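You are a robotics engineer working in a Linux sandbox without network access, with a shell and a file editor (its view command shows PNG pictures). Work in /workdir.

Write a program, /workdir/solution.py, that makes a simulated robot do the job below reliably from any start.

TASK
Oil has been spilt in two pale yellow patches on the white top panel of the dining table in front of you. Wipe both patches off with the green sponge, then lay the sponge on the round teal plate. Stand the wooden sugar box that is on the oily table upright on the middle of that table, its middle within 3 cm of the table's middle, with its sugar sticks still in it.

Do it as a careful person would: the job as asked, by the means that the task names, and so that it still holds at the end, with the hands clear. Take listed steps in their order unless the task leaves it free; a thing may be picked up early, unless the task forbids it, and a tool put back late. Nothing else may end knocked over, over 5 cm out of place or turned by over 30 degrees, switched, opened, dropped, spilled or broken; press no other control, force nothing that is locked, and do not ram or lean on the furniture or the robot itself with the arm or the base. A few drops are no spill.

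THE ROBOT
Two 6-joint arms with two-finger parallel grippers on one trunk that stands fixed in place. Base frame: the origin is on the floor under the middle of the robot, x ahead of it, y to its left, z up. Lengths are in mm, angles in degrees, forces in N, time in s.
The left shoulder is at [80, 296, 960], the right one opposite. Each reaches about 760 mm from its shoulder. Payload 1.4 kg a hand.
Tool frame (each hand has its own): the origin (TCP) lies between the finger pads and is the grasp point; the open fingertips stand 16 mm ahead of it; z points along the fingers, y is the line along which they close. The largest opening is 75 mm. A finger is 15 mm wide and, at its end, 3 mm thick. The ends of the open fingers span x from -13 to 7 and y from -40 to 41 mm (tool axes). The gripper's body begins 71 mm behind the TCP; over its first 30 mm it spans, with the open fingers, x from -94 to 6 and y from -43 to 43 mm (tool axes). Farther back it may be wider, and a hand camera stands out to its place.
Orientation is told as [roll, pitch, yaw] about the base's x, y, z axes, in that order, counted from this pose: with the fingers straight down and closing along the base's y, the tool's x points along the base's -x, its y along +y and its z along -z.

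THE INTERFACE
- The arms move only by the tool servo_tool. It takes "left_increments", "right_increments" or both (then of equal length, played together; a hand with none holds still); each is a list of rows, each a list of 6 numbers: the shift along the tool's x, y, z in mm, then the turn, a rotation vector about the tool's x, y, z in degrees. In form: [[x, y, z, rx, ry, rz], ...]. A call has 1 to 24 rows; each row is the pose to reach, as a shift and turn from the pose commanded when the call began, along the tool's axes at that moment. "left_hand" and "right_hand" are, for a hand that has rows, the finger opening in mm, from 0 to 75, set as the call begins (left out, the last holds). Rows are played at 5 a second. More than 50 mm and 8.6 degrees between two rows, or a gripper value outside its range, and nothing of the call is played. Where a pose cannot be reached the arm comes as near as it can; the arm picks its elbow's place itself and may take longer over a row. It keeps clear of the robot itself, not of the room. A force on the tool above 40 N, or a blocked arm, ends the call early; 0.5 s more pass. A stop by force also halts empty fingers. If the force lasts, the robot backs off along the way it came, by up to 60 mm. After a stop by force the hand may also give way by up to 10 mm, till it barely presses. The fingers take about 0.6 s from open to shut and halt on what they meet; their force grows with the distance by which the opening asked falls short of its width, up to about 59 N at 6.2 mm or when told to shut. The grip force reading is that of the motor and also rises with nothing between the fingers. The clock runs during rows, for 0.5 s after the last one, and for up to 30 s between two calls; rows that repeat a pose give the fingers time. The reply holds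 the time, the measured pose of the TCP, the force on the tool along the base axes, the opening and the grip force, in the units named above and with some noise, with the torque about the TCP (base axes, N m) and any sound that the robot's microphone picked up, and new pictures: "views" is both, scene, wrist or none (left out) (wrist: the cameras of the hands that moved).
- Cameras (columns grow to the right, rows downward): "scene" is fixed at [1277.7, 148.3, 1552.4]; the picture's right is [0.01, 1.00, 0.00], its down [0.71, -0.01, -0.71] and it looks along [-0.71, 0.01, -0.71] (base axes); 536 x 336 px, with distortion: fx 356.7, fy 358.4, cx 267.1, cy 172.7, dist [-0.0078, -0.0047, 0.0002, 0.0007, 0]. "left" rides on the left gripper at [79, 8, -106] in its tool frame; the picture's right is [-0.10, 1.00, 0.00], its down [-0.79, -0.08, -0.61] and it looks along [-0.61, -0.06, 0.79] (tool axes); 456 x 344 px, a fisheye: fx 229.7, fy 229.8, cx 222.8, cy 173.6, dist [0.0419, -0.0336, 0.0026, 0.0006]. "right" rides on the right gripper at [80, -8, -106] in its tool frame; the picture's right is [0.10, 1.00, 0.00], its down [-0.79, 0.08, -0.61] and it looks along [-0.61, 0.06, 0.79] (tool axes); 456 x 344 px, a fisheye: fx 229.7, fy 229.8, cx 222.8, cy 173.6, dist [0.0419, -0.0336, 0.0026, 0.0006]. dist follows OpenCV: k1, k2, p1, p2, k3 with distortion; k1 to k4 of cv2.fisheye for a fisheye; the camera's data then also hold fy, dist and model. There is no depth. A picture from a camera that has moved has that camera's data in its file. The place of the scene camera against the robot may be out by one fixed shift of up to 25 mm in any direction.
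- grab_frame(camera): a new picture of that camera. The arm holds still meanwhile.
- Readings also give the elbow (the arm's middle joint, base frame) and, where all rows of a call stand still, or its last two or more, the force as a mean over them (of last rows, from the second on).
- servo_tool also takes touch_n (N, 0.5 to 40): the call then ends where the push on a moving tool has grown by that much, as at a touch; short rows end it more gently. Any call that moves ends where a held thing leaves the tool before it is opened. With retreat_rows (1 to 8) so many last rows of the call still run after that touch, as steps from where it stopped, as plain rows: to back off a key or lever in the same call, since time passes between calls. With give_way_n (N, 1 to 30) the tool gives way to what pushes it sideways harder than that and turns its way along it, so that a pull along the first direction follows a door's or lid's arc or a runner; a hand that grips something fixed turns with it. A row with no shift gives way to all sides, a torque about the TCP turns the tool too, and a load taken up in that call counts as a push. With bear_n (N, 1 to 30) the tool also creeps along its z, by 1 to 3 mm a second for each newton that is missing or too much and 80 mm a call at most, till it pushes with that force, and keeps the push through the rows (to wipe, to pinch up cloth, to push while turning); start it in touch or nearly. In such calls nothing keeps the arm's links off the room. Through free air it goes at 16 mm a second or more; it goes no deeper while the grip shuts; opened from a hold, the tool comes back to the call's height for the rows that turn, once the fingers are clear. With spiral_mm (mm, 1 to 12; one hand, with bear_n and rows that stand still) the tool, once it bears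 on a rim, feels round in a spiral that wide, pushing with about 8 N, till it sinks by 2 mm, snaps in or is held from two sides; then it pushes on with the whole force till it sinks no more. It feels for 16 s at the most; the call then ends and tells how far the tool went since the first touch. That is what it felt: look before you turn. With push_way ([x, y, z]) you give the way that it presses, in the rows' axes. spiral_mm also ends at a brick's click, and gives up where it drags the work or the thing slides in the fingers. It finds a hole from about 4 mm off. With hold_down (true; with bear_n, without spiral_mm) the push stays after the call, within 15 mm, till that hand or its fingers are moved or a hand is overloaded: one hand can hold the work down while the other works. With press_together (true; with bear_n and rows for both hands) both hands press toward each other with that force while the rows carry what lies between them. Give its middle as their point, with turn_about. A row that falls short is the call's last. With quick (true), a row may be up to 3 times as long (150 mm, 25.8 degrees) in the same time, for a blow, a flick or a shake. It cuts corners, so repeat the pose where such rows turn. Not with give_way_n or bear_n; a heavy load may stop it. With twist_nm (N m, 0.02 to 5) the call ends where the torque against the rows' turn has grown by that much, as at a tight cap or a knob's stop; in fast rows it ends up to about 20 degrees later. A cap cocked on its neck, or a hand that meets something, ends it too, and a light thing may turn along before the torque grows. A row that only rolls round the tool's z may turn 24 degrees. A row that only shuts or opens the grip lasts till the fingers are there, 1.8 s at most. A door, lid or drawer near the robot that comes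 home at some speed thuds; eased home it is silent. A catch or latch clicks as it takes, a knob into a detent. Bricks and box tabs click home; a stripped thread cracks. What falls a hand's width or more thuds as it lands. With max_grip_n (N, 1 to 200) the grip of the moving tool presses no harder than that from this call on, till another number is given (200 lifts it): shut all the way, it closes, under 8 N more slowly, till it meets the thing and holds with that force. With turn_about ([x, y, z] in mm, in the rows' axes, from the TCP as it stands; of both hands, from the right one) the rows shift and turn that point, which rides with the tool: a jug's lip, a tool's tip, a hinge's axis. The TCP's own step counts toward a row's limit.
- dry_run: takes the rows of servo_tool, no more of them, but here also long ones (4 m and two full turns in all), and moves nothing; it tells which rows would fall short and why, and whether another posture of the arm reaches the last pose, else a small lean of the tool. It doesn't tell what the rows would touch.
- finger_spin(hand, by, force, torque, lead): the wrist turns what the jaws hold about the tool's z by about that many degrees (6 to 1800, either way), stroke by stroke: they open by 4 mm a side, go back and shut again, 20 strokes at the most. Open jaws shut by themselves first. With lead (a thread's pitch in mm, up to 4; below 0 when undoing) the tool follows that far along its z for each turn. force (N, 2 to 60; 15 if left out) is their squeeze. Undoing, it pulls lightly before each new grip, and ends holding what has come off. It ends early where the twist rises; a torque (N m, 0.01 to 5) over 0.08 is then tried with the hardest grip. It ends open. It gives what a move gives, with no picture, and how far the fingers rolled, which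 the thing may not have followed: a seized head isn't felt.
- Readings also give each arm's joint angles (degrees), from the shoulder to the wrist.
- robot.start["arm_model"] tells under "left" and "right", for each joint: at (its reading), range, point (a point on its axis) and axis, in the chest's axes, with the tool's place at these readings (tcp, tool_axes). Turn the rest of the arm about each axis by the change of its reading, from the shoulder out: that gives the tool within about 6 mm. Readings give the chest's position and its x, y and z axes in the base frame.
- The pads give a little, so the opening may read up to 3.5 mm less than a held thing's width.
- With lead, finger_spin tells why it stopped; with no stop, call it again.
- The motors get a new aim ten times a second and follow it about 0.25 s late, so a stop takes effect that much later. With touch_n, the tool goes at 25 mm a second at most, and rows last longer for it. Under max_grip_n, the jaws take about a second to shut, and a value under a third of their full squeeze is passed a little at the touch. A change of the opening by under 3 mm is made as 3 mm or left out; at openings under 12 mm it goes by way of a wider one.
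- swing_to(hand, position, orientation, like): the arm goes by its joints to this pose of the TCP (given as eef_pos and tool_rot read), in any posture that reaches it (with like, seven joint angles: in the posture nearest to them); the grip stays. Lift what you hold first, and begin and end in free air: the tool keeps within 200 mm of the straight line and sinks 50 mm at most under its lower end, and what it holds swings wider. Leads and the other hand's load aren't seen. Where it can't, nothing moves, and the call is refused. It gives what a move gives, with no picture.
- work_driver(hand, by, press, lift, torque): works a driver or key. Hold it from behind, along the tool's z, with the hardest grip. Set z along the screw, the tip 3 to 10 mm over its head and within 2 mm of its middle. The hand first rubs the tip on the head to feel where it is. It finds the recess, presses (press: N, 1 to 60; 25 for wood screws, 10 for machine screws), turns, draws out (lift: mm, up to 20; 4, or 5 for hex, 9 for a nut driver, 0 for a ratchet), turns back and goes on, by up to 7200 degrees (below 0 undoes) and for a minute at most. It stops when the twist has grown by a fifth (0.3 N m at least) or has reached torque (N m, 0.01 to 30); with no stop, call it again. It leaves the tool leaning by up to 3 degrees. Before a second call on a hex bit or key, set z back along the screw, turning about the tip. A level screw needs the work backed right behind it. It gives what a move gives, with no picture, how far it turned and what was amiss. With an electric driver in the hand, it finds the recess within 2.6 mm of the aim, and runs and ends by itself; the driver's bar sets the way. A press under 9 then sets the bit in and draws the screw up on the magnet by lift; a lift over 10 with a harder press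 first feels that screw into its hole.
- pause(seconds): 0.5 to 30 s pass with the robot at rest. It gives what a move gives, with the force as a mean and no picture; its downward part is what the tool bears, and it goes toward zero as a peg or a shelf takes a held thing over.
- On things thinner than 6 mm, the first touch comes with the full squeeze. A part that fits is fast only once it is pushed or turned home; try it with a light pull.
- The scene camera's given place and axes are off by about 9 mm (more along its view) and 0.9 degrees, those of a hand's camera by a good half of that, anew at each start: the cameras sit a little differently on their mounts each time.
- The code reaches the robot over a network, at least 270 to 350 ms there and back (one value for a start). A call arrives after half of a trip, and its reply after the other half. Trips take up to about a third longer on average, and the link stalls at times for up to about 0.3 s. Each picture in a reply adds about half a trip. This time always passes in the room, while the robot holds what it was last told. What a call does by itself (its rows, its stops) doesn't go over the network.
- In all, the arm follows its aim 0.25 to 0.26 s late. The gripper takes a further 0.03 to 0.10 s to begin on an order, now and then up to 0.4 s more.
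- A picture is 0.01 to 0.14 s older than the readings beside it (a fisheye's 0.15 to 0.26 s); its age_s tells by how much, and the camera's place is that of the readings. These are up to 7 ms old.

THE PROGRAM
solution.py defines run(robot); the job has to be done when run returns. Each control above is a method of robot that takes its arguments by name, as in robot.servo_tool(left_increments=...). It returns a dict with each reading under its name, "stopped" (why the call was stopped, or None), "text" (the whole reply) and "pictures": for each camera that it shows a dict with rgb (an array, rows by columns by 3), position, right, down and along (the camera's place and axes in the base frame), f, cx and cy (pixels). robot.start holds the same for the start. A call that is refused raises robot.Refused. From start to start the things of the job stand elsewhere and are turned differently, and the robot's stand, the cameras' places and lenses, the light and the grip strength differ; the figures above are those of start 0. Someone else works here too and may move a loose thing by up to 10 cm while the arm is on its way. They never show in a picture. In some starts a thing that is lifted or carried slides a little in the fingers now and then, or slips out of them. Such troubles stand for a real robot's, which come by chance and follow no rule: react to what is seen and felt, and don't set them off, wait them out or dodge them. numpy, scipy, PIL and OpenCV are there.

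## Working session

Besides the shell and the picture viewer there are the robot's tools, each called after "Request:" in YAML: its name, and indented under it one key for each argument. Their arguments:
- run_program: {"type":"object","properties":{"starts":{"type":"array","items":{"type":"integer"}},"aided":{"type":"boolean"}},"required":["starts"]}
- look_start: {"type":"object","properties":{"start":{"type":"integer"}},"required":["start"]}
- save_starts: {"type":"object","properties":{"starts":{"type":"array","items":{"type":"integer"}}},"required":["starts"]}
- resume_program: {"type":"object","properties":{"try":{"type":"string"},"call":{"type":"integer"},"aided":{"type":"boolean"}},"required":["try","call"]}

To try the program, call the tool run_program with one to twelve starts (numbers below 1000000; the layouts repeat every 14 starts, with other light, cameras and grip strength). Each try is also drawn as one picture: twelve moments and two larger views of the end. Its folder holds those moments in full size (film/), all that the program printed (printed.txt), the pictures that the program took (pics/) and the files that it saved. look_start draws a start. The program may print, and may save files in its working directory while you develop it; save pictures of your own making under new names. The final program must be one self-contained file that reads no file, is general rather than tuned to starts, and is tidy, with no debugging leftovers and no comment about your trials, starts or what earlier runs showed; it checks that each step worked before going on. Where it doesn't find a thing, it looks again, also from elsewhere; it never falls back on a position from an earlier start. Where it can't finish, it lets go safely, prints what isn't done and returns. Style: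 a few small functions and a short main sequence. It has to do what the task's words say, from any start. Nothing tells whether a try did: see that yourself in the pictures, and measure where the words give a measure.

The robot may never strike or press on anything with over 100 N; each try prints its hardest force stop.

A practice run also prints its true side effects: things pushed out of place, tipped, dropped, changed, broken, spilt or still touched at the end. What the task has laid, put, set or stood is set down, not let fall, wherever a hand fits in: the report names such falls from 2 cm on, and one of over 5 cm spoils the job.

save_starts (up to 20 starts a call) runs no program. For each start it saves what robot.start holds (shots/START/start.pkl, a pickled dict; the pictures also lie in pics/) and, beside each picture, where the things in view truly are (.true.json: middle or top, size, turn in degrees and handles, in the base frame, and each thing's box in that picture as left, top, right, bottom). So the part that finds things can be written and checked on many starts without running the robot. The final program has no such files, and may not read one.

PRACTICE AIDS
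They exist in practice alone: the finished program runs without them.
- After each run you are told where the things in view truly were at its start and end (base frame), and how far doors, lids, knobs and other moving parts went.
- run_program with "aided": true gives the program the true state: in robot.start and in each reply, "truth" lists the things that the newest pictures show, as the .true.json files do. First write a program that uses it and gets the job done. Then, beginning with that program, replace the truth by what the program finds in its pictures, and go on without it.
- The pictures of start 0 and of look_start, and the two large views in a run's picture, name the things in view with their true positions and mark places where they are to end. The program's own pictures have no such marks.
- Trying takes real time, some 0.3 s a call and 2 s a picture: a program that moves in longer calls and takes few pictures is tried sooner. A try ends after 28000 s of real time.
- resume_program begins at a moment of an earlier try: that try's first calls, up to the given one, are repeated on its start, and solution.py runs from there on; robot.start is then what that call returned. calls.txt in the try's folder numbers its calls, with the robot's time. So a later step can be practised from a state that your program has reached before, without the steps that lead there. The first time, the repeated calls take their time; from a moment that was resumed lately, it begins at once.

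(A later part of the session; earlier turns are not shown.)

```bash
cd /workdir; sed -n 380,760p dev/prog.py
```

```text
            wrist, camera = spot(pose, grip) + self.offset + (WRIST, CAMERA) @ tool_axes(0, -pitch, pose[3]).T
            if np.linalg.norm(wrist - self.shoulder) > STRETCH - slack or camera[0] < BEAM:
                return False
        return True

    def plan(self, name, pose, *wishes):
        """A grip on a thing and a lean of the hand that reach all poses of the earliest wish, or None."""
        hold = HOLDS[name]
        for way in hold.ways:
            for goals, slack, along, pitch in product(wishes, (28, 12), *way):
                grip = np.array([along, hold.across, hold.height])
                if self.reaches([pose, *goals], grip, pitch, slack):
                    return grip, pitch
        return None

    def play(self, rows, gap=None, **options):
        if gap is not None:
            options[self.side + "_hand"] = gap
        self.resting = False
        self.note(self.robot.servo_tool(**{self.side + "_increments": np.round(rows, 2).tolist()}, **options))
        stopped = self.reply["stopped"]
        if stopped:
            self.note(self.robot.pause(seconds=2))
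        if self.load and self.gap < HOLDS[self.load].gap[0]:
            name, self.load = self.load, None
            raise Setback(f"the {name} slipped out of the fingers")
        if stopped:
            raise Setback(stopped)

    def stand(self, rows, **options):
        self.play(np.zeros((rows, 6)), **options)

    def step(self, shift, spin=(0, 0, 0), pace=10, **options):
        """Shift and turn along the tool's axes, by so many mm a row."""
        count = np.clip(np.ceil(max(np.linalg.norm(shift) / pace, np.linalg.norm(spin) / 6)), 1, 24)
        self.play(np.linspace(0, np.r_[shift, spin], int(count) + 1)[1:], **options)

    def move(self, place, pitch, yaw, within=np.inf, pace=25, gap=None):
        """Go straight to a pose and return how far off it is. Soft joints fall short, so add what is left."""
        self.pitch, self.yaw, allowance = pitch, yaw, 30
        while True:
            spin = Rotation.from_matrix(self.axes.T @ tool_axes(0, -pitch, yaw)).as_rotvec(degrees=True)
            self.step(self.axes.T @ (place - self.place), spin, pace, gap=gap)
            off = np.linalg.norm(place - self.place)
            allowance -= max(off, 6)
            if off < within or allowance < 0 or "out of reach" in self.reply["text"]:
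                return off

    def rest(self):
        if not self.resting:
            self.move(self.shoulder * (1, 1.35, 1) + (210, 0, 20) - self.offset, 0, 0, pace=40, gap=75)
            self.resting = True

    def move_near(self, place, pitch, yaw):
        """Go as near to a high pose as the elbow stays bent: a stretched arm misreads forces."""
        wrist = place + self.offset + tool_axes(0, -pitch, yaw) @ WRIST - self.shoulder
        share = np.sqrt((STRETCH - 18) ** 2 - wrist[2] ** 2) / np.hypot(*wrist[:2])
        self.move(place - wrist * (1, 1, 0) * max(0, 1 - share), pitch, yaw, pace=30, gap=75)

    def overlook(self, point, short, height):
        """Bring the hand's camera over a point of the table."""
        pose = self.towards(point)
        distance = apart(pose + np.r_[self.offset, 0], self.shoulder)
        self.move_near(spot(pose, (max(-short, 260 - distance), 0, height)), 10, pose[3])

    def grasp(self, name, pose, grip, pitch):
        hold = HOLDS[name]
        self.opening = hold.opening
        for above, pace in ((HOVER * 0.7, 10), (HOVER * 0.5, 10), (HOVER * 0.15, 8), (0, 5)):
            camera = spot(pose, grip + above) + self.offset + tool_axes(0, -pitch, pose[3]) @ CAMERA
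            ahead = (max(0, BEAM - camera[0]), 0, 0)
            self.move(spot(pose, grip + above + ahead), pitch, pose[3], 3, pace, self.opening)
        along, across, height = self.place_on(pose) - grip
        if abs(along) > 20 or abs(across) > 7 or height > 7:
            raise Setback(f"the fingers do not get down round the {name}")
        self.stand(8, gap=0, max_grip_n=hold.force)
        if not hold.gap[0] < self.gap < hold.gap[1]:
            raise Setback(f"the fingers missed the {name}")
        along, _, height = self.place_on(pose)
        self.load, self.grip = name, np.array([along, grip[1], height + hold.sag])

    def load_pose(self):
        return np.r_[spot(np.r_[self.place, self.yaw], -self.grip)[:2], TOP, self.yaw]

    def bring(self, pose, height, pace=15, within=4):
        """Move the held thing to so much above a pose."""
        return self.move(spot(pose, self.grip) + UP * height, self.pitch, pose[3], within, pace)

    def touch_down(self, pose, height, force):
        """Lower the held thing till it bears on what is under it. Gives the options that keep up this press."""
        self.bring(np.r_[spot(pose, (-YIELD, 0, 0)), pose[3]], height + 2, 6, np.inf)
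        press = dict(bear_n=force, push_way=(self.axes.T @ -UP).round(3).tolist())
        self.stand(10, **press)
        return press

    def scrub(self, pose, ends):
        """Press the sponge on the table and draw it sideways to each of these distances from a pose."""
        axes, across = self.axes, turn(UP * pose[3])[:, 1]
        press = self.touch_down(self.load_pose(), 0, WIPE_FORCE)
        for end in ends:
            way = np.sign(end - self.place_on(pose)[1])
            for _ in range(3):
                left = end - self.place_on(pose)[1]
                if left * way > 4:
                    self.step(axes.T @ across * left, **press)
        while self.place[2] < TOP + self.grip[2] + 3:
            self.step(axes.T @ UP * 20)


# ---------------------------------------------------------------- the job

class Job:
    def __init__(self, robot):
        self.robot, self.map, self.patches, self.dirty = robot, None, [], None
        self.arms = self.left, self.right = Arm(robot, "left"), Arm(robot, "right")

    def look(self):
        picture = self.robot.grab_frame(camera="scene")["pictures"]["scene"]
        self.map = self.map or Map(picture)
        self.map.update(picture)

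    def sight(self, arm, names, least=0.55):
        """Look with a hand's camera and tie its arm to the map by these things. Gives the view and their poses."""
        arm.stand(1, views="both")
        self.map.update(arm.reply["pictures"]["scene"])
        view, known = arm.view(), self.map.things
        view.classify(self.map.table)
        found = {name: pose for name in names for score, pose in [view.find(name)] if score > least}
        errors = [pose - known[name] for name, pose in found.items() if name in known and apart(pose, known[name]) < 60]
        error = np.mean(errors or [np.zeros(4)], axis=0) * (1, 1, 1, 0)
        arm.offset, view.eye = arm.offset + error[:3], view.eye - error[:3]
        return view, {name: pose - error for name, pose in found.items()}

    def surveys(self, *points):
        """Views by a free hand's camera: over these points, then over each quarter of the table."""
        quarters = spot(self.map.table, [(x, y, 0) for x in (-170, 120) for y in (-160, 160)])
        for point in (*points, *quarters):
            arm = min((arm for arm in self.arms if not arm.load), key=lambda arm: apart(point, arm.shoulder))
            self.clear(arm)
            arm.overlook(point, 90, 210)
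            view = self.sight(arm, [name for name in self.map.things if name in self.map.seen - {self.right.load}])[0]
            arm.rest()
            yield view

    def clear(self, keep=None):
        """Take the empty hands out of the way."""
        for arm in self.arms:
            if arm is not keep and not arm.load:
                arm.rest()

    def locate(self, name):
        """Where a thing is now. If the scene camera misses it, the hands' cameras seek it and then look closer."""
        self.look()
        known = self.map.things
        if name in self.map.seen:
            return known[name]
        for view in self.surveys(*[known.pop(name)] if name in known else []):
            score, pose = view.find(name)
            if name not in self.map.seen and score > 0.15:
                closer = next(self.surveys(pose))
                closer.tie_to(self.map.table)
                score, pose = closer.find(name)
            if name in self.map.seen or score > 0.45:
                return known.setdefault(name, pose)
        raise Setback(f"the {name} is nowhere to be seen")

    def approach(self, arm, name):
        """Find a thing with the hand's camera, from one place after another till the fingertips show as well."""
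        self.clear(arm)
        pose = None
        for short in (80, 130, 30):
            arm.overlook(self.map.things[name], short, 150)
            pose = self.sight(arm, [name])[1].get(name, pose)
            if pose is not None and arm.mounts:
                break
        if pose is None:
            raise Setback(f"the hand's camera does not find the {name}")
        return arm.aligned(pose)

    def pick_up(self, arm, name, *wishes):
        """Grip a thing so that the arm can bring it to all poses of the first wish that allows it; else False."""
        self.map.things[name] = rough = self.approach(arm, name)
        plan = arm.plan(name, rough, *wishes)
        if plan is None:
            return False
        grip, pitch = plan
        arm.move(spot(rough, grip + HOVER), pitch, rough[3], 6)
        pose = arm.aligned(self.sight(arm, [name], 0.65)[1].get(name, self.map.things[name]))
        if apart(pose, rough) > 20 or abs(pose[3] - rough[3]) > 15:
            raise Setback(f"the {name} has moved")
        arm.grasp(name, pose, grip, pitch)
        return True

    def carry(self, arm, goal):
        """Bring the held thing over a goal, just high enough to clear what stands on the way."""
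        start = arm.load_pose()
        height = LIFT + self.map.in_the_way(arm.load, [start, goal], 10)
        arm.bring(start, height, 8)
        if arm.bring(goal, height) > 20:
            raise Setback(f"the {arm.load} does not get to its place")

    def release(self, arm):
        """Open and rise. A sponge that clings to a finger looms large: set it down again and step aside."""
        arm.load = None
        arm.stand(6, gap=arm.opening)
        low = np.r_[arm.place, arm.yaw]
        lying = corners("sponge", np.r_[low[:2], TOP, low[3]])
        for aside in (6, -6, 6, -6):
            arm.move(spot(np.r_[arm.place, arm.yaw], HOVER), arm.pitch, arm.yaw, pace=10)
            view = self.sight(arm, [])[0]
            if (view.masks["sponge"] & view.covered_by(lying, 30)).sum() < 1.2 * view.covered_by(lying).sum():
                break
            for across in (0, aside):
                arm.move(spot(low, (0, across, 0)), arm.pitch, arm.yaw, 3, 8)
        arm.move_near(arm.place + UP * 70, arm.pitch, arm.yaw)

    def put_down(self, arm, pose, height=0):
        name = arm.load
        arm.touch_down(pose, height, 1.5)
        self.release(arm)
        self.map.things.pop(name, None)

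    def pass_sponge(self, arm):
        """Set the sponge on a free spot in front of the robot, where either hand can grip it as it needs."""
        spots = [np.array([430.0, y, TOP, 0.0]) for y in (-30, -70, -110, 10, -150, 50)]
        goal = min(spots, key=lambda pose: self.map.in_the_way("sponge", [pose], 35))
        if not arm.load and not self.pick_up(arm, "sponge", [goal]):
            raise Setback("the sponge is out of reach")
        self.carry(arm, goal)
        self.put_down(arm, goal)
        arm.rest()

    def nearer_arm(self, name):
        pose = self.locate(name)
        return min(self.arms, key=lambda arm: apart(pose, arm.shoulder))

    def wipe(self, patch):
        arm = self.right
        pose = arm.towards(patch)

        def beside(side):
            return np.r_[spot(pose, (-YIELD, side, 0)), pose[3]]

        right, left = (next((sign * swing for swing in (32, 22)
                             if not self.map.in_the_way("sponge", [beside(sign * swing)], 12)), sign * 12)
                       for sign in (-1, 1))
        self.carry(arm, beside(right))
        arm.scrub(pose, (left, right, left, right, 0))

    def find_patches(self):
        """The two oil patches, from the scene camera or else from the hands' cameras."""
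        for name in THINGS:
            self.locate(name)
        self.look()
        patches, views = self.map.find_oil(40)[:2], self.surveys()
        while len(patches) < 2 and (view := next(views, None)):
            patches += [p for p in view.find_oil(self.map.things, 150) if all(apart(p, old) > 60 for old in patches)]
        if not patches:
            raise Setback("no oil is to be seen")
        return patches

    def oil_gone(self):
        if self.dirty is None:
            self.patches = self.find_patches()
            self.dirty = list(self.patches)
        elif not self.dirty:
            view = next(self.surveys(np.mean(self.patches, axis=0)))
            spots = self.map.find_oil(9) + view.find_oil(self.map.things, 12)
            near = [[s for s in spots if apart(s, patch) < 50] for patch in self.patches]
            self.dirty = [spots[0] for spots in near if spots]
        return not self.dirty

    def wipe_oil(self):
        arm = self.right
        self.dirty.sort(key=lambda patch: -apart(patch, arm.shoulder))
        if not arm.load:
            self.locate("sponge")
            poses = [arm.towards(patch) for patch in self.patches]
            plate = [arm.towards(self.map.things["plate"])] if "plate" in self.map.things else []
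            if not self.pick_up(arm, "sponge", poses + plate, poses):
                return self.pass_sponge(self.nearer_arm("sponge"))
        while self.dirty:
            self.look()
            self.wipe(self.dirty[0])
            self.dirty.pop(0)
        self.carry(arm, arm.towards(min(self.patches, key=lambda patch: patch[0]) - (0, 140)))

    def sponge_laid(self):
        return not self.right.load and apart(self.locate("plate"), self.locate("sponge")) < 35

    def lay_sponge(self):
        arm, plate = self.right, self.locate("plate")
        if arm.load and not arm.reaches([arm.towards(plate)], arm.grip, arm.pitch):
            return self.pass_sponge(arm)
        if not arm.load:
            sponge = self.locate("sponge")
            arm = next((a for a in self.arms if a.plan("sponge", a.aligned(sponge), [a.towards(plate)])), None)
            if arm is None or not self.pick_up(arm, "sponge", [arm.towards(plate)]):
                return self.pass_sponge(self.nearer_arm("sponge"))
        for _ in range(3):
            goal = arm.towards(self.map.things["plate"])
            self.carry(arm, goal)
            self.look()
            if apart(goal, self.map.things["plate"]) < 20:
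                break
        self.put_down(arm, goal, PLATE_WELL)
        arm.rest()

    def box_centred(self):
        return apart(self.locate("box"), self.map.table) < 18

    def centre_box(self):
        if not self.pick_up(self.left, "box", [self.map.table]):
            raise Setback("the box is out of reach")
        self.carry(self.left, self.map.table)
        self.put_down(self.left, self.map.table)
        self.left.rest()

    def let_go(self):
        """Set down what the hands hold, where it is, and take them away."""
        for arm in self.arms * 2:
            try:
                if arm.load:
                    self.put_down(arm, arm.load_pose())
                elif arm.place[2] < TOP + 130:
                    self.release(arm)
                arm.rest()
            except (Setback, self.robot.Refused) as trouble:
                print("Setback in letting go:", trouble)

    def achieve(self, done, act, tries=6):
        """Act until the check is passed."""
        for left in range(tries, -1, -1):
            try:
                if done():
                    return True
                if left:
                    act()
            except (Setback, self.robot.Refused) as trouble:
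                print("Setback:", trouble)
                self.let_go()
        return False


def run(robot):
    job = Job(robot)
    wiped = job.achieve(job.oil_gone, job.wipe_oil)
    laid = job.achieve(job.sponge_laid, job.lay_sponge)
    centred = job.achieve(job.box_centred, job.centre_box)
    laid = laid and job.achieve(job.sponge_laid, job.lay_sponge)
    job.let_go()
    for done, task in ((wiped, "wipe the oil off"), (laid, "lay the sponge on the plate"),
                       (centred, "stand the box in the middle")):
        if not done:
            print("Not done:", task)
```

View /workdir/dev/z.png

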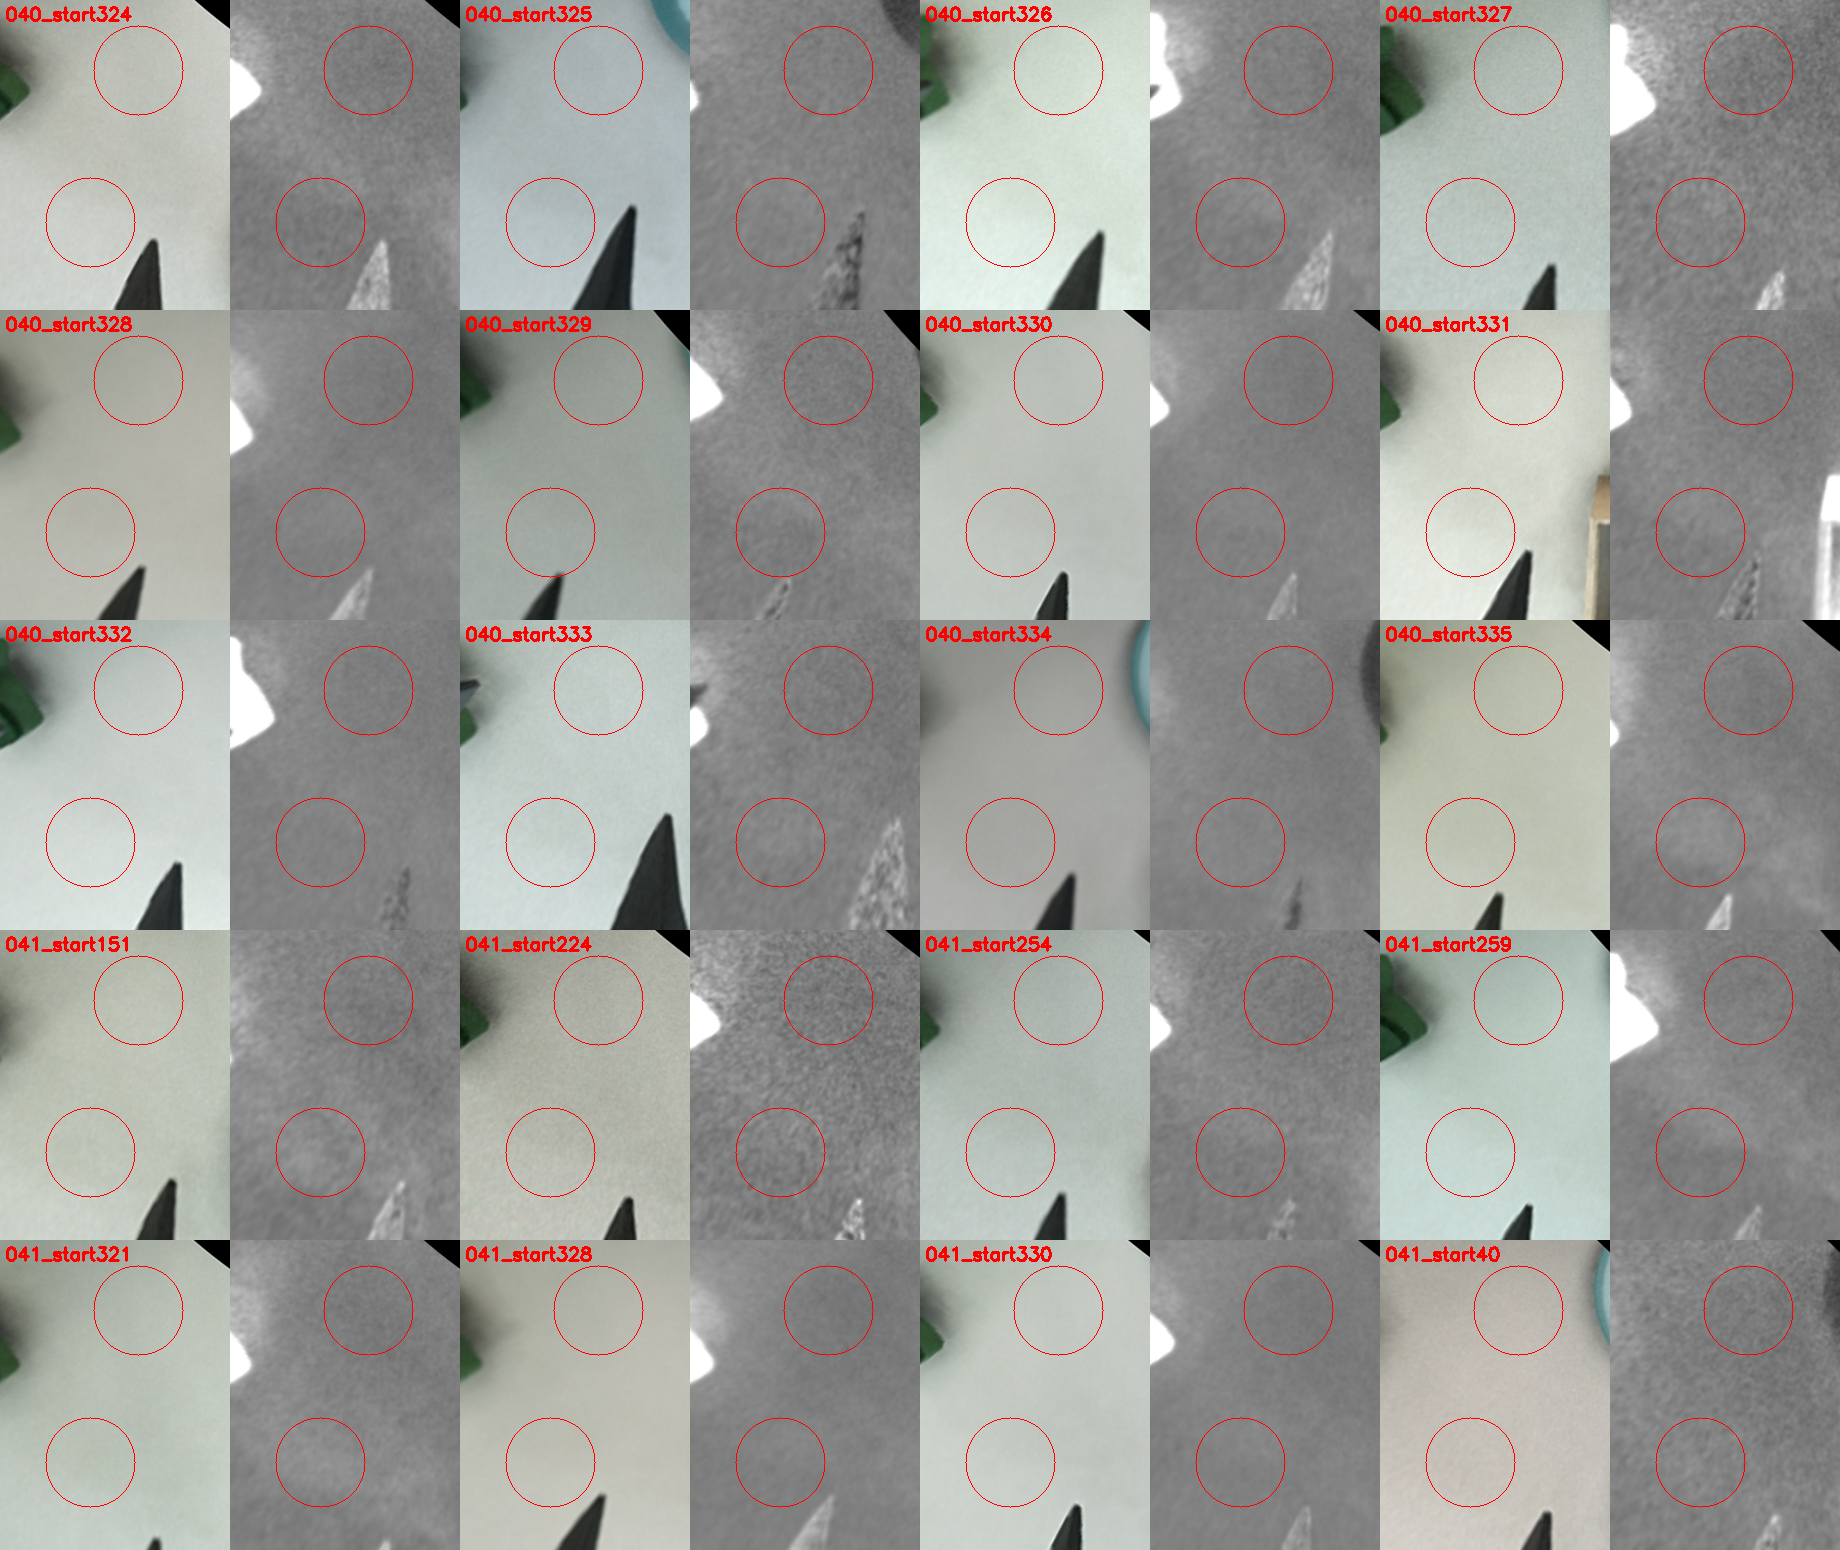

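```bash
cd /workdir; cat dev/rec.py; for s in 254 330; do echo "=== $s"; grep -n -i "box" runs/041_start$s/printed.txt | cut -c1-230 | tail -60; done
```

```text
# ---------------------------------------------------------------- recorder (development only)
import pickle as _pickle, traceback as _tb
np.set_printoptions(suppress=True, linewidth=170)
_run, _find, _oil, _play, _view, _upd, _sight = run, View.find, View.find_oil, Arm.play, Arm.view, Map.update, Job.sight
_LOG = []
_LEVEL = 0


def _f(self, name):
    score, pose = _find(self, name)
    if self.focal < 260:
        print(f"    [{len(_LOG) - 1}] wrist {name} {None if pose is None else pose.round(1)} score {score:.2f}")
    else:
        self._txt = getattr(self, "_txt", "") + f" {name} {None if pose is None else pose[[0, 1, 3]].round().astype(int)} {score:.2f}"
    return score, pose


def _o(self, *a):
    r = _oil(self, *a)
    print("    oil", "wrist" if self.focal < 260 else "scene", [p.round() for p in r])
    return r


def _p(self, rows, gap=None, **o):
    try:
        _play(self, rows, gap, **o)
    finally:
        r, s = self.reply, self.side
        extra = [l for l in r["text"].split("\n") if not l.startswith(("left_", "right_", "clock", "chest", "right joints", "left joints", "truth"))]
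        o.pop("push_way", None)
        print(f"  {len(_LOG) - 1} t{r['clock']} {s[0]} n{len(rows)} {self.place.round(1)} {r[s + '_tool_rot']} F{r[s + '_contact_force']} gap {self.gap} {r[s + '_grip_force']}N", gap if gap is not None else "", o or "", [e[:250] for e in extra] or "")


def _v(self):
    n = len(self.mounts)
    v = _view(self)
    if len(self.mounts) > n:
        print("    mount", self.side, self.mounts[-1].round(1))
    return v


def _u(self, picture):
    _upd(self, picture)
    print(f"    [{len(_LOG) - 1}] scene", getattr(self.view, "_txt", ""), "table", self.table[[0, 1, 3]].round(1), "WASHED" * int(self.view.washed_out))


def _s(self, arm, *a):
    r = _sight(self, arm, *a)
    print("    offset", arm.side, arm.offset.round(1), "clip", round((r[0].rgb[r[0].top].max(axis=1) > 251).mean(), 2))
    if not a[0]:
        lying = corners("sponge", np.r_[spot(np.r_[arm.place, arm.yaw], -HOVER)[:2], TOP, arm.yaw])
        print("    loom", round((r[0].masks["sponge"] & r[0].covered_by(lying, 30)).sum() / max(1, r[0].covered_by(lying).sum()), 2))
    return r


def _named(cls, name):
    inner = getattr(cls, name)

    def outer(self, *a, **k):
        print("##", name, *[x for x in a if isinstance(x, str)])
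        r = inner(self, *a, **k)
        if r is not None:
            print("##", name, "->", r)
        return r
    setattr(cls, name, outer)


View.find, View.find_oil, Arm.play, Arm.view, Map.update, Job.sight = _f, _o, _p, _v, _u, _s
for _n in ("oil_gone", "wipe_oil", "wipe", "sponge_laid", "lay_sponge", "pass_sponge", "box_centred", "centre_box", "let_go", "put_down", "release", "locate"):
    _named(Job, _n)


class _Rec:
    def __init__(self, robot):
        self._r, self.start, self.Refused = robot, robot.start, robot.Refused
        _LOG.append(("start", {}, robot.start))

    def __getattr__(self, name):
        def call(**kw):
            reply = getattr(self._r, name)(**kw)
            if _LEVEL and "scene" in reply.get("pictures", {}):
                P = reply["pictures"]["scene"]
                if not hasattr(_Rec, "g"):
                    m = Map(P); m.update(P)
                    _Rec.g = _LEVEL / np.median(P["rgb"][m.view.top][:, 1])
                P["rgb"] = np.clip(P["rgb"] * _Rec.g, 0, 255).astype(np.uint8)
            _LOG.append((name, kw, reply))
            if reply.get("stopped"):
                print("STOPPED", reply["stopped"], reply["text"][:900])
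            return reply
        return call


def run(robot):
    _LOG.clear()
    try:
        _run(_Rec(robot))
    except Exception:
        print(_tb.format_exc())
    finally:
        _pickle.dump(_LOG, open("log.pkl", "wb"))
        print(" " * 2600 + "end")
=== 254
8:    [2] scene  sponge [450 -66   6] 0.96 plate [366 322  -1] 0.94 box [703 184   3] 0.59 table [595.9  88.5   0.1] 
10:## locate box
11:    [3] scene  sponge [450 -66   5] 0.97 plate [365 323  -1] 0.95 box [702 183   4] 0.57 table [595.9  88.5   0.1] 
15:    [6] scene  sponge [450 -66   6] 0.96 plate [366 322  -2] 0.94 box [703 184   4] 0.57 table [595.9  88.5   0.1] 
21:    [7] wrist box [715.2 203.5 749.8   2.1] score 0.95
24:    [9] scene  sponge [452 -66   3] 0.84 plate [365 322  -1] 0.94 box [702 184   4] 0.58 table [595.9  88.5   0.1] 
30:    [10] wrist box [673.7 192.7 750.   -0.4] score 0.92
32:    [11] scene  sponge [450 -67   6] 0.97 plate [365 322  -1] 0.94 box [702 182   5] 0.56 table [595.9  88.5   0.1] 
37:    [12] scene  sponge [450 -67   6] 0.97 plate [366 322  -2] 0.93 box [701 187   0] 0.56 table [595.9  88.5   0.1] 
41:    [14] scene  sponge [450 -67   5] 0.97 plate [365 322  -1] 0.94 box [703 185   3] 0.57 table [595.9  88.5   0.1] 
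48:    [17] scene  sponge [450 -66   6] 0.97 plate [365 322  -1] 0.94 box [702 186   2] 0.56 table [595.9  88.5   0.1] 
57:    [23] scene  sponge [452 -62   5] 0.82 plate [366 322  -2] 0.94 box [703 183   2] 0.60 table [595.9  88.5   0.1] 
80:    [45] scene  sponge [564 -24  32] 0.89 plate [365 322  -1] 0.95 box [702 184   2] 0.58 table [595.9  88.5   0.1] 
109:    [71] scene  sponge [ 433 -133   29] 0.90 plate [365 322  -1] 0.94 box [702 184   4] 0.60 table [595.9  88.5   0.1] 
120:    [73] scene  sponge [ 433 -133   29] 0.90 plate [365 322  -1] 0.94 box [703 183   5] 0.56 table [595.9  88.5   0.1] 
133:    [81] scene  sponge [428 -28  -1] 0.96 plate [365 323  -1] 0.94 box [702 186   2] 0.58 table [595.9  88.5   0.1] 
141:    [84] scene  sponge [428 -28   2] 0.96 plate [366 322  -2] 0.93 box [702 187   2] 0.57 table [595.9  88.5   0.1] 
144:    [85] scene  sponge [428 -28   2] 0.96 plate [366 322  -2] 0.94 box [702 185   2] 0.58 table [595.9  88.5   0.1] 
149:    [86] scene  sponge [428 -28   2] 0.96 plate [366 322  -3] 0.93 box [702 184   4] 0.56 table [595.9  88.5   0.1] 
152:    [87] scene  sponge [428 -28   2] 0.96 plate [366 322  -1] 0.94 box [701 186   1] 0.56 table [595.9  88.5   0.1] 
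156:    [89] scene  sponge [428 -28  -1] 0.94 plate [365 322  -1] 0.93 box [702 183   5] 0.60 table [595.9  88.5   0.1] 
162:    [91] scene  sponge [428 -28   0] 0.94 plate [365 322  -1] 0.94 box [702 184   4] 0.59 table [595.9  88.5   0.1] 
184:    [110] scene  sponge [346 282   4] 0.73 plate [369 325   0] 0.79 box [702 183   5] 0.57 table [595.9  88.5   0.1] 
192:    [115] scene  sponge [356 312   1] 0.94 plate [366 322  -2] 0.94 box [702 184   5] 0.54 table [595.9  88.5   0.1] 
200:    [118] scene  sponge [356 312   1] 0.94 plate [365 322  -4] 0.95 box [701 187   1] 0.55 table [595.9  88.5   0.1] 
203:    [119] scene  sponge [356 312   1] 0.94 plate [365 322  -1] 0.94 box [702 185   4] 0.55 table [595.9  88.5   0.1] 
206:## box_centred
207:## locate box
208:    [120] scene  sponge [355 312   1] 0.95 plate [366 322  -1] 0.94 box [702 186   2] 0.55 table [595.9  88.5   0.1] 
211:    [122] scene  sponge [355 312   2] 0.94 plate [365 322  -1] 0.94 box [703 184   3] 0.57 table [595.9  88.5   0.1] 
217:    [123] wrist box [700.5 211.3 747.3   2.3] score 0.93
220:    [125] scene  sponge [356 312   2] 0.94 plate [365 322  -2] 0.94 box [702 185   2] 0.57 table [595.9  88.5   0.1] 
226:    [126] wrist box [670.9 199.6 750.    0.4] score 0.93
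228:## box_centred -> False
229:## centre_box
232:    [128] scene  sponge [356 312   2] 0.94 plate [366 323  -2] 0.94 box [702 185   2] 0.58 table [595.9  88.5   0.1] 
234:    [128] wrist box [698.2 208.4 745.5   3.5] score 0.90
238:    [130] scene  sponge [356 312   2] 0.94 plate [365 322  -1] 0.94 box [704 184   4] 0.62 table [595.9  88.5   0.1] 
239:    [130] wrist box [677.6 197.  743.    0.5] score 0.80
262:    [149] scene  sponge [356 312   2] 0.94 plate [365 322  -1] 0.95 box [634  75   1] 0.78 table [595.9  88.5   0.1] 
267:## box_centred
268:## locate box
269:    [152] scene  sponge [356 312   2] 0.94 plate [366 322  -1] 0.94 box [630  75  -7] 0.57 table [595.9  88.5   0.1] 
272:    [154] scene  sponge [356 312   2] 0.93 plate [366 322  -2] 0.94 box [629  73  -5] 0.59 table [595.9  88.5   0.1] 
278:    [155] wrist box [640.7  84.3 749.   -0.2] score 0.95
281:    [157] scene  sponge [356 312   2] 0.93 plate [366 322  -1] 0.94 box [634  75   0] 0.91 table [595.9  88.5   0.1] 
287:    [158] wrist box [632.6  73.1 750.   -2.3] score 0.95
289:## box_centred -> False
290:## centre_box
293:    [160] scene  sponge [356 312   2] 0.93 plate [366 322  -1] 0.94 box [633  75   1] 0.92 table [595.9  88.5   0.1] 
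295:    [160] wrist box [600.2  87.1 748.6   2. ] score 0.96
299:    [162] scene  sponge [356 312   2] 0.93 plate [365 322  -2] 0.95 box [634  76   1] 0.85 table [595.9  88.5   0.1] 
300:    [162] wrist box [639.9  70.3 751.9  -3.6] score 0.75
320:    [178] scene  sponge [356 312   2] 0.93 plate [365 322  -1] 0.95 box [600  85   0] 0.84 table [595.9  88.5   0.1] 
325:## box_centred
326:## locate box
327:    [181] scene  sponge [356 312   2] 0.94 plate [366 322  -3] 0.94 box [600  86   1] 0.89 table [595.9  88.5   0.1] 
329:## box_centred -> True
332:    [182] scene  sponge [356 312   2] 0.94 plate [366 322  -2] 0.94 box [600  86   2] 0.88 table [595.9  88.5   0.1] 
335:    [183] scene  sponge [355 312   1] 0.94 plate [365 322  -2] 0.94 box [600  87   2] 0.88 table [595.9  88.5   0.1] 
=== 330
48:    [19] scene  sponge [ 453 -106    0] 0.96 plate [406 213  -1] 0.49 box [689 337   0] 0.16 table [610.2  83.9  -0.3] WASHED
51:    [19] wrist box [636.  222.6 750.    4.4] score 0.75
58:    [21] scene  sponge [ 453 -106   -1] 0.96 plate [406 213   0] 0.49 box [680 335   9] 0.18 table [610.2  83.9  -0.3] WASHED
62:    [23] scene  sponge [ 453 -106    0] 0.96 plate [406 212  -1] 0.46 box [682 336   8] 0.18 table [610.2  83.9  -0.3] WASHED
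69:    [26] scene  sponge [ 453 -106    0] 0.96 plate [405 213   0] 0.49 box [681 335   6] 0.19 table [610.2  83.9  -0.3] WASHED
79:    [33] scene  sponge [ 457 -105    2] 0.63 plate [405 213   3] 0.35 box [680 228   0] 0.31 table [610.2  83.9  -0.3] WASHED
102:    [55] scene  sponge [574 -16  26] 0.63 plate [409 206   2] 0.35 box [675 229   2] 0.34 table [610.2  83.9  -0.3] WASHED
131:    [81] scene  sponge [ 449 -111   27] 0.64 plate [406 216  -1] 0.35 box [683 226  -1] 0.30 table [610.2  83.9  -0.3] WASHED
132:    [81] wrist box [656.2 227.4 748.7   1.2] score 0.97
141:    [83] scene  sponge [ 450 -111   26] 0.63 plate [405 212   0] 0.48 box [682 338   1] 0.18 table [610.2  83.9  -0.3] WASHED
144:    [85] scene  sponge [ 450 -112   26] 0.64 plate [405 215  -1] 0.53 box [650 342 -56] 0.17 table [610.2  83.9  -0.3] WASHED
146:    [85] wrist box [646.9 246.8 749.8   4.6] score 0.98
152:    [88] scene  sponge [ 450 -112   26] 0.64 plate [404 213  -3] 0.53 box [685 336   6] 0.17 table [610.2  83.9  -0.3] WASHED
154:    [88] wrist box [645.4 244.6 749.9   4.5] score 0.99
163:    [94] scene  sponge [369 256  61] 0.81 plate [410 216   2] 0.52 box [680 296 100] 0.24 table [610.2  83.9  -0.3] WASHED
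171:    [99] scene  sponge [377 239  60] 0.93 plate [408 214   0] 0.53 box [682 358  65] 0.16 table [610.2  83.9  -0.3] WASHED
179:    [102] scene  sponge [376 240  61] 0.95 plate [405 211   0] 0.50 box [659 354 -66] 0.18 table [610.2  83.9  -0.3] WASHED
182:    [104] scene  sponge [376 240  62] 0.95 plate [404 213  -3] 0.53 box [684 336   7] 0.18 table [610.2  83.9  -0.3] WASHED
184:    [104] wrist box [645.1 242.2 749.9   4.2] score 0.98
191:    [107] scene  sponge [376 240  61] 0.95 plate [404 215  -1] 0.52 box [680 336   7] 0.18 table [610.2  83.9  -0.3] WASHED
193:    [107] wrist box [655.5 248.3 749.8   4.3] score 0.98
200:    [109] scene  sponge [376 240  61] 0.95 plate [405 213   2] 0.48 box [678 335   9] 0.19 table [610.2  83.9  -0.3] WASHED
203:## box_centred
204:## locate box
205:    [110] scene  sponge [376 240  61] 0.95 plate [406 215  -1] 0.48 box [653 344 -59] 0.18 table [610.2  83.9  -0.3] WASHED
207:## box_centred -> False
208:## centre_box
211:    [112] scene  sponge [376 240  61] 0.95 plate [404 215   0] 0.51 box [681 229   0] 0.32 table [610.2  83.9  -0.3] WASHED
213:    [112] wrist box [655.  241.1 746.4   0.8] score 0.97
218:    [115] scene  sponge [376 240  61] 0.95 plate [404 217   0] 0.50 box [679 235  -6] 0.36 table [610.2  83.9  -0.3] WASHED
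220:    [115] wrist box [649.6 242.3 747.   -2.1] score 0.75
242:    [133] scene  sponge [375 240  63] 0.87 plate [376 226  -2] 0.61 box [631  78   1] 0.74 table [610.2  83.9  -0.3] WASHED
247:## box_centred
248:## locate box
249:    [136] scene  sponge [376 240  62] 0.95 plate [389 220  -1] 0.44 box [637  76  -2] 0.56 table [610.2  83.9  -0.3] WASHED
252:    [138] scene  sponge [376 240  62] 0.95 plate [396 215   1] 0.44 box [640  74  -4] 0.52 table [610.2  83.9  -0.3] WASHED
257:    [139] wrist box [635.2  94.2 748.5   0.1] score 0.95
260:    [141] scene  sponge [376 241  62] 0.95 plate [395 216   1] 0.48 box [635  75  -3] 0.58 table [610.2  83.9  -0.3] WASHED
265:    [142] wrist box [630.3  77.4 750.   -2.3] score 0.88
267:## box_centred -> False
268:## centre_box
271:    [144] scene  sponge [374 240  64] 0.86 plate [381 223  -2] 0.44 box [629  80   3] 0.78 table [610.2  83.9  -0.3] WASHED
273:    [144] wrist box [604.2  79.8 747.9   0.5] score 0.87
278:    [147] scene  sponge [375 239  62] 0.91 plate [385 222  -1] 0.52 box [632  77   0] 0.88 table [610.2  83.9  -0.3] WASHED
279:    [147] wrist box [635.9  78.7 750.1  -2.8] score 0.74
300:    [164] scene  sponge [376 240  61] 0.94 plate [390 220   1] 0.49 box [609  83   1] 0.86 table [610.2  83.9  -0.3] WASHED
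305:## box_centred
306:## locate box
307:    [167] scene  sponge [376 240  62] 0.95 plate [395 216   1] 0.38 box [619  78  -5] 0.49 table [610.2  83.9  -0.3] WASHED
310:    [169] scene  sponge [376 240  62] 0.95 plate [396 214  -2] 0.34 box [607  91   8] 0.54 table [610.2  83.9  -0.3] WASHED
315:    [170] wrist box [615.   95.6 748.6  -0.1] score 0.94
318:    [172] scene  sponge [376 241  62] 0.95 plate [393 218   2] 0.49 box [610  84   3] 0.71 table [610.2  83.9  -0.3] WASHED
323:    [173] wrist box [611.3  83.1 750.   -1.7] score 0.94
325:## box_centred -> True
328:    [174] scene  sponge [376 240  62] 0.95 plate [394 217   1] 0.37 box [619  78  -5] 0.46 table [610.2  83.9  -0.3] WASHED
331:    [176] scene  sponge [376 240  61] 0.95 plate [393 218  -1] 0.47 box [607  87   7] 0.59 table [610.2  83.9  -0.3] WASHED
334:    [176] wrist box [606.5  75.  749.9  -6.3] score 0.80
340:    [179] scene  sponge [376 240  61] 0.95 plate [395 216   4] 0.38 box [609  87   5] 0.74 table [610.2  83.9  -0.3] WASHED
343:    [179] wrist box [611.8  82.  750.   -6.2] score 0.78
349:    [181] scene  sponge [376 240  61] 0.96 plate [396 214   1] 0.35 box [618  79  -5] 0.47 table [610.2  83.9  -0.3] WASHED
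```

```bash
cd /workdir; cp dev/prog.py solution.py; cp dev/prog.py dev/prog_v6.py; python -c "import ast;ast.parse(open('solution.py').read())"; grep -n "truth\|open(\|pickle" solution.py; md5sum solution.py
```

```text
b5022ee1256776e98baea8c062e1354b  solution.py
```

Request:
run_program:
  starts: [400,401,402,403,404,405,406,407,408,409,410,411]

```text
start 400: the program ran to its end; ended at 193 s after 111 calls; force stops 0; side effects: none; picture: runs/042_start400/film.png
truly, at the start (base frame, mm): sponge middle [450.0, -100.0, 766.0]; teal plate middle [371.0, 236.0, 758.0], turned 155.0 degrees; wooden sugar box middle [661.0, 245.0, 777.0], turned 0.0 degrees; first dining table top [605.0, 90.0, 750.0], turned 0.0 degrees; sugar stick middle [661.0, 220.0, 759.0], turned 0.0 degrees; sugar stick middle [661.0, 245.0, 759.0], turned 0.0 degrees; sugar stick middle [661.0, 270.0, 759.0], turned 0.0 degrees
truly, at the end (base frame, mm): sponge middle [380.0, 238.0, 772.0]; teal plate middle [371.0, 236.0, 758.0], turned 155.0 degrees; wooden sugar box middle [601.0, 93.0, 777.0], turned -2.0 degrees; first dining table top [605.0, 90.0, 750.0], turned 0.0 degrees

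start 401: the program ran to its end; ended at 193 s after 109 calls; force stops 0; side effects: none; picture: runs/042_start401/film.png
truly, at the start (base frame, mm): sponge middle [450.0, -150.0, 766.0]; teal plate middle [374.0, 184.0, 758.0], turned -111.0 degrees; wooden sugar box middle [618.0, 128.0, 777.0], turned 0.0 degrees; first dining table top [605.0, 40.0, 750.0], turned 0.0 degrees; sugar stick middle [618.0, 153.0, 759.0], turned 0.0 degrees; sugar stick middle [618.0, 128.0, 759.0], turned 0.0 degrees; sugar stick middle [618.0, 103.0, 759.0], turned 0.0 degrees
truly, at the end (base frame, mm): sponge middle [380.0, 181.0, 772.0]; teal plate middle [374.0, 184.0, 758.0], turned -111.0 degrees; wooden sugar box middle [598.0, 37.0, 777.0], turned 2.0 degrees; first dining table top [605.0, 40.0, 750.0], turned 0.0 degrees

start 402: the program ran to its end; ended at 237 s after 140 calls; force stops 0; side effects: none; picture: runs/042_start402/film.png
truly, at the start (base frame, mm): sponge middle [450.0, -150.0, 766.0]; teal plate middle [345.0, 287.0, 758.0], turned -107.0 degrees; wooden sugar box middle [626.0, 212.0, 777.0], turned 0.0 degrees; first dining table top [605.0, 40.0, 750.0], turned 0.0 degrees; sugar stick middle [626.0, 212.0, 759.0], turned 0.0 degrees; sugar stick middle [626.0, 237.0, 759.0], turned 0.0 degrees; sugar stick middle [626.0, 187.0, 759.0], turned 0.0 degrees
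truly, at the end (base frame, mm): sponge middle [347.0, 285.0, 772.0]; teal plate middle [345.0, 287.0, 758.0], turned -107.0 degrees; wooden sugar box middle [601.0, 37.0, 777.0], turned -1.0 degrees; first dining table top [605.0, 40.0, 750.0], turned 0.0 degrees

start 403: the program ran to its end; ended at 246 s after 146 calls; force stops 0; side effects: none; picture: runs/042_start403/film.png
truly, at the start (base frame, mm): sponge middle [388.0, -77.0, 766.0]; teal plate middle [395.0, 261.0, 758.0], turned -14.0 degrees; wooden sugar box middle [674.0, 167.0, 777.0], turned 0.0 degrees; first dining table top [655.0, 40.0, 750.0], turned 0.0 degrees; sugar stick middle [674.0, 192.0, 759.0], turned 0.0 degrees; sugar stick middle [674.0, 167.0, 759.0], turned 0.0 degrees; sugar stick middle [674.0, 142.0, 759.0], turned 0.0 degrees
truly, at the end (base frame, mm): sponge middle [391.0, 245.0, 772.0]; teal plate middle [395.0, 261.0, 758.0], turned -14.0 degrees; wooden sugar box middle [658.0, 39.0, 777.0], turned 0.0 degrees; first dining table top [655.0, 40.0, 750.0], turned 0.0 degrees

start 404: the program ran to its end; ended at 185 s after 104 calls; force stops 0; side effects: none; picture: runs/042_start404/film.png
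truly, at the start (base frame, mm): sponge middle [450.0, -150.0, 766.0]; teal plate middle [398.0, 176.0, 758.0], turned 92.0 degrees; wooden sugar box middle [640.0, 180.0, 777.0], turned 0.0 degrees; first dining table top [605.0, 40.0, 750.0], turned 0.0 degrees; sugar stick middle [640.0, 155.0, 759.0], turned 0.0 degrees; sugar stick middle [640.0, 180.0, 759.0], turned 0.0 degrees; sugar stick middle [640.0, 205.0, 759.0], turned 0.0 degrees
truly, at the end (base frame, mm): sponge middle [393.0, 181.0, 772.0]; teal plate middle [398.0, 176.0, 758.0], turned 92.0 degrees; wooden sugar box middle [603.0, 46.0, 777.0], turned 1.0 degrees; first dining table top [605.0, 40.0, 750.0], turned 0.0 degrees

start 405: the program ran to its end; ended at 243 s after 141 calls; force stops 0; side effects: none; picture: runs/042_start405/film.png
truly, at the start (base frame, mm): sponge middle [450.0, -100.0, 766.0]; teal plate middle [372.0, 305.0, 758.0], turned -157.0 degrees; wooden sugar box middle [660.0, 293.0, 777.0], turned 0.0 degrees; first dining table top [605.0, 90.0, 750.0], turned 0.0 degrees; sugar stick middle [660.0, 268.0, 759.0], turned 0.0 degrees; sugar stick middle [660.0, 293.0, 759.0], turned 0.0 degrees; sugar stick middle [660.0, 318.0, 759.0], turned 0.0 degrees
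truly, at the end (base frame, mm): sponge middle [370.0, 294.0, 772.0]; teal plate middle [372.0, 305.0, 758.0], turned -157.0 degrees; wooden sugar box middle [606.0, 92.0, 777.0], turned -3.0 degrees; first dining table top [605.0, 90.0, 750.0], turned 0.0 degrees

start 406: the program ran to its end; ended at 225 s after 131 calls; force stops 0; side effects: none; picture: runs/042_start406/film.png
truly, at the start (base frame, mm): sponge middle [334.0, -64.0, 766.0]; teal plate middle [377.0, 308.0, 758.0], turned 15.0 degrees; wooden sugar box middle [615.0, 223.0, 777.0], turned 0.0 degrees; first dining table top [605.0, 90.0, 750.0], turned 0.0 degrees; sugar stick middle [615.0, 198.0, 759.0], turned 0.0 degrees; sugar stick middle [615.0, 223.0, 759.0], turned 0.0 degrees; sugar stick middle [615.0, 248.0, 759.0], turned 0.0 degrees
truly, at the end (base frame, mm): sponge middle [372.0, 301.0, 772.0]; teal plate middle [377.0, 308.0, 758.0], turned 15.0 degrees; wooden sugar box middle [601.0, 93.0, 777.0], turned -1.0 degrees; first dining table top [605.0, 90.0, 750.0], turned 0.0 degrees

start 407: the program ran to its end; ended at 189 s after 110 calls; force stops 0; side effects: none; picture: runs/042_start407/film.png
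truly, at the start (base frame, mm): sponge middle [450.0, -150.0, 766.0]; teal plate middle [355.0, 168.0, 758.0], turned 19.0 degrees; wooden sugar box middle [606.0, 164.0, 777.0], turned 0.0 degrees; first dining table top [605.0, 40.0, 750.0], turned 0.0 degrees; sugar stick middle [606.0, 189.0, 759.0], turned 0.0 degrees; sugar stick middle [606.0, 164.0, 759.0], turned 0.0 degrees; sugar stick middle [606.0, 139.0, 759.0], turned 0.0 degrees
truly, at the end (base frame, mm): sponge middle [363.0, 167.0, 772.0]; teal plate middle [355.0, 168.0, 758.0], turned 19.0 degrees; wooden sugar box middle [601.0, 42.0, 777.0], turned -1.0 degrees; first dining table top [605.0, 40.0, 750.0], turned 0.0 degrees

start 408: the program ran to its end; ended at 231 s after 133 calls; force stops 0; side effects: none; picture: runs/042_start408/film.png
truly, at the start (base frame, mm): sponge middle [459.0, -67.0, 766.0]; teal plate middle [375.0, 323.0, 758.0], turned 72.0 degrees; wooden sugar box middle [712.0, 183.0, 777.0], turned 0.0 degrees; first dining table top [605.0, 90.0, 750.0], turned 0.0 degrees; sugar stick middle [712.0, 183.0, 759.0], turned 0.0 degrees; sugar stick middle [712.0, 208.0, 759.0], turned 0.0 degrees; sugar stick middle [712.0, 158.0, 759.0], turned 0.0 degrees
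truly, at the end (base frame, mm): sponge middle [384.0, 312.0, 772.0]; teal plate middle [375.0, 323.0, 758.0], turned 72.0 degrees; wooden sugar box middle [608.0, 93.0, 777.0], turned -2.0 degrees; first dining table top [605.0, 90.0, 750.0], turned 0.0 degrees

start 409: the program ran to its end; ended at 201 s after 114 calls; force stops 0; side effects: none; picture: runs/042_start409/film.png
truly, at the start (base frame, mm): sponge middle [500.0, -150.0, 766.0]; teal plate middle [406.0, 141.0, 758.0], turned -93.0 degrees; wooden sugar box middle [679.0, 273.0, 777.0], turned 0.0 degrees; first dining table top [655.0, 40.0, 750.0], turned 0.0 degrees; sugar stick middle [679.0, 248.0, 759.0], turned 0.0 degrees; sugar stick middle [679.0, 273.0, 759.0], turned 0.0 degrees; sugar stick middle [679.0, 298.0, 759.0], turned 0.0 degrees
truly, at the end (base frame, mm): sponge middle [416.0, 150.0, 772.0]; teal plate middle [406.0, 141.0, 758.0], turned -94.0 degrees; wooden sugar box middle [650.0, 34.0, 777.0], turned 0.0 degrees; first dining table top [655.0, 40.0, 750.0], turned 0.0 degrees

start 410: the program ran to its end; ended at 187 s after 106 calls; force stops 0; side effects: none; picture: runs/042_start410/film.png
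truly, at the start (base frame, mm): sponge middle [450.0, -200.0, 766.0]; teal plate middle [409.0, 221.0, 758.0], turned 46.0 degrees; wooden sugar box middle [680.0, 141.0, 777.0], turned 0.0 degrees; first dining table top [605.0, -10.0, 750.0], turned 0.0 degrees; sugar stick middle [680.0, 116.0, 759.0], turned 0.0 degrees; sugar stick middle [680.0, 141.0, 759.0], turned 0.0 degrees; sugar stick middle [680.0, 166.0, 759.0], turned 0.0 degrees
truly, at the end (base frame, mm): sponge middle [405.0, 226.0, 772.0]; teal plate middle [409.0, 221.0, 758.0], turned 46.0 degrees; wooden sugar box middle [604.0, -8.0, 777.0], turned 2.0 degrees; first dining table top [605.0, -10.0, 750.0], turned 0.0 degrees

start 411: the program ran to its end; ended at 192 s after 107 calls; force stops 0; side effects: none; picture: runs/042_start411/film.png
truly, at the start (base frame, mm): sponge middle [450.0, -150.0, 766.0]; teal plate middle [359.0, 164.0, 758.0], turned -178.0 degrees; wooden sugar box middle [599.0, 187.0, 777.0], turned 0.0 degrees; first dining table top [605.0, 40.0, 750.0], turned 0.0 degrees; sugar stick middle [599.0, 162.0, 759.0], turned 0.0 degrees; sugar stick middle [599.0, 187.0, 759.0], turned 0.0 degrees; sugar stick middle [599.0, 212.0, 759.0], turned 0.0 degrees
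truly, at the end (base frame, mm): sponge middle [367.0, 157.0, 772.0]; teal plate middle [359.0, 164.0, 758.0], turned -178.0 degrees; wooden sugar box middle [600.0, 41.0, 777.0], turned 1.0 degrees; first dining table top [605.0, 40.0, 750.0], turned 0.0 degrees
```

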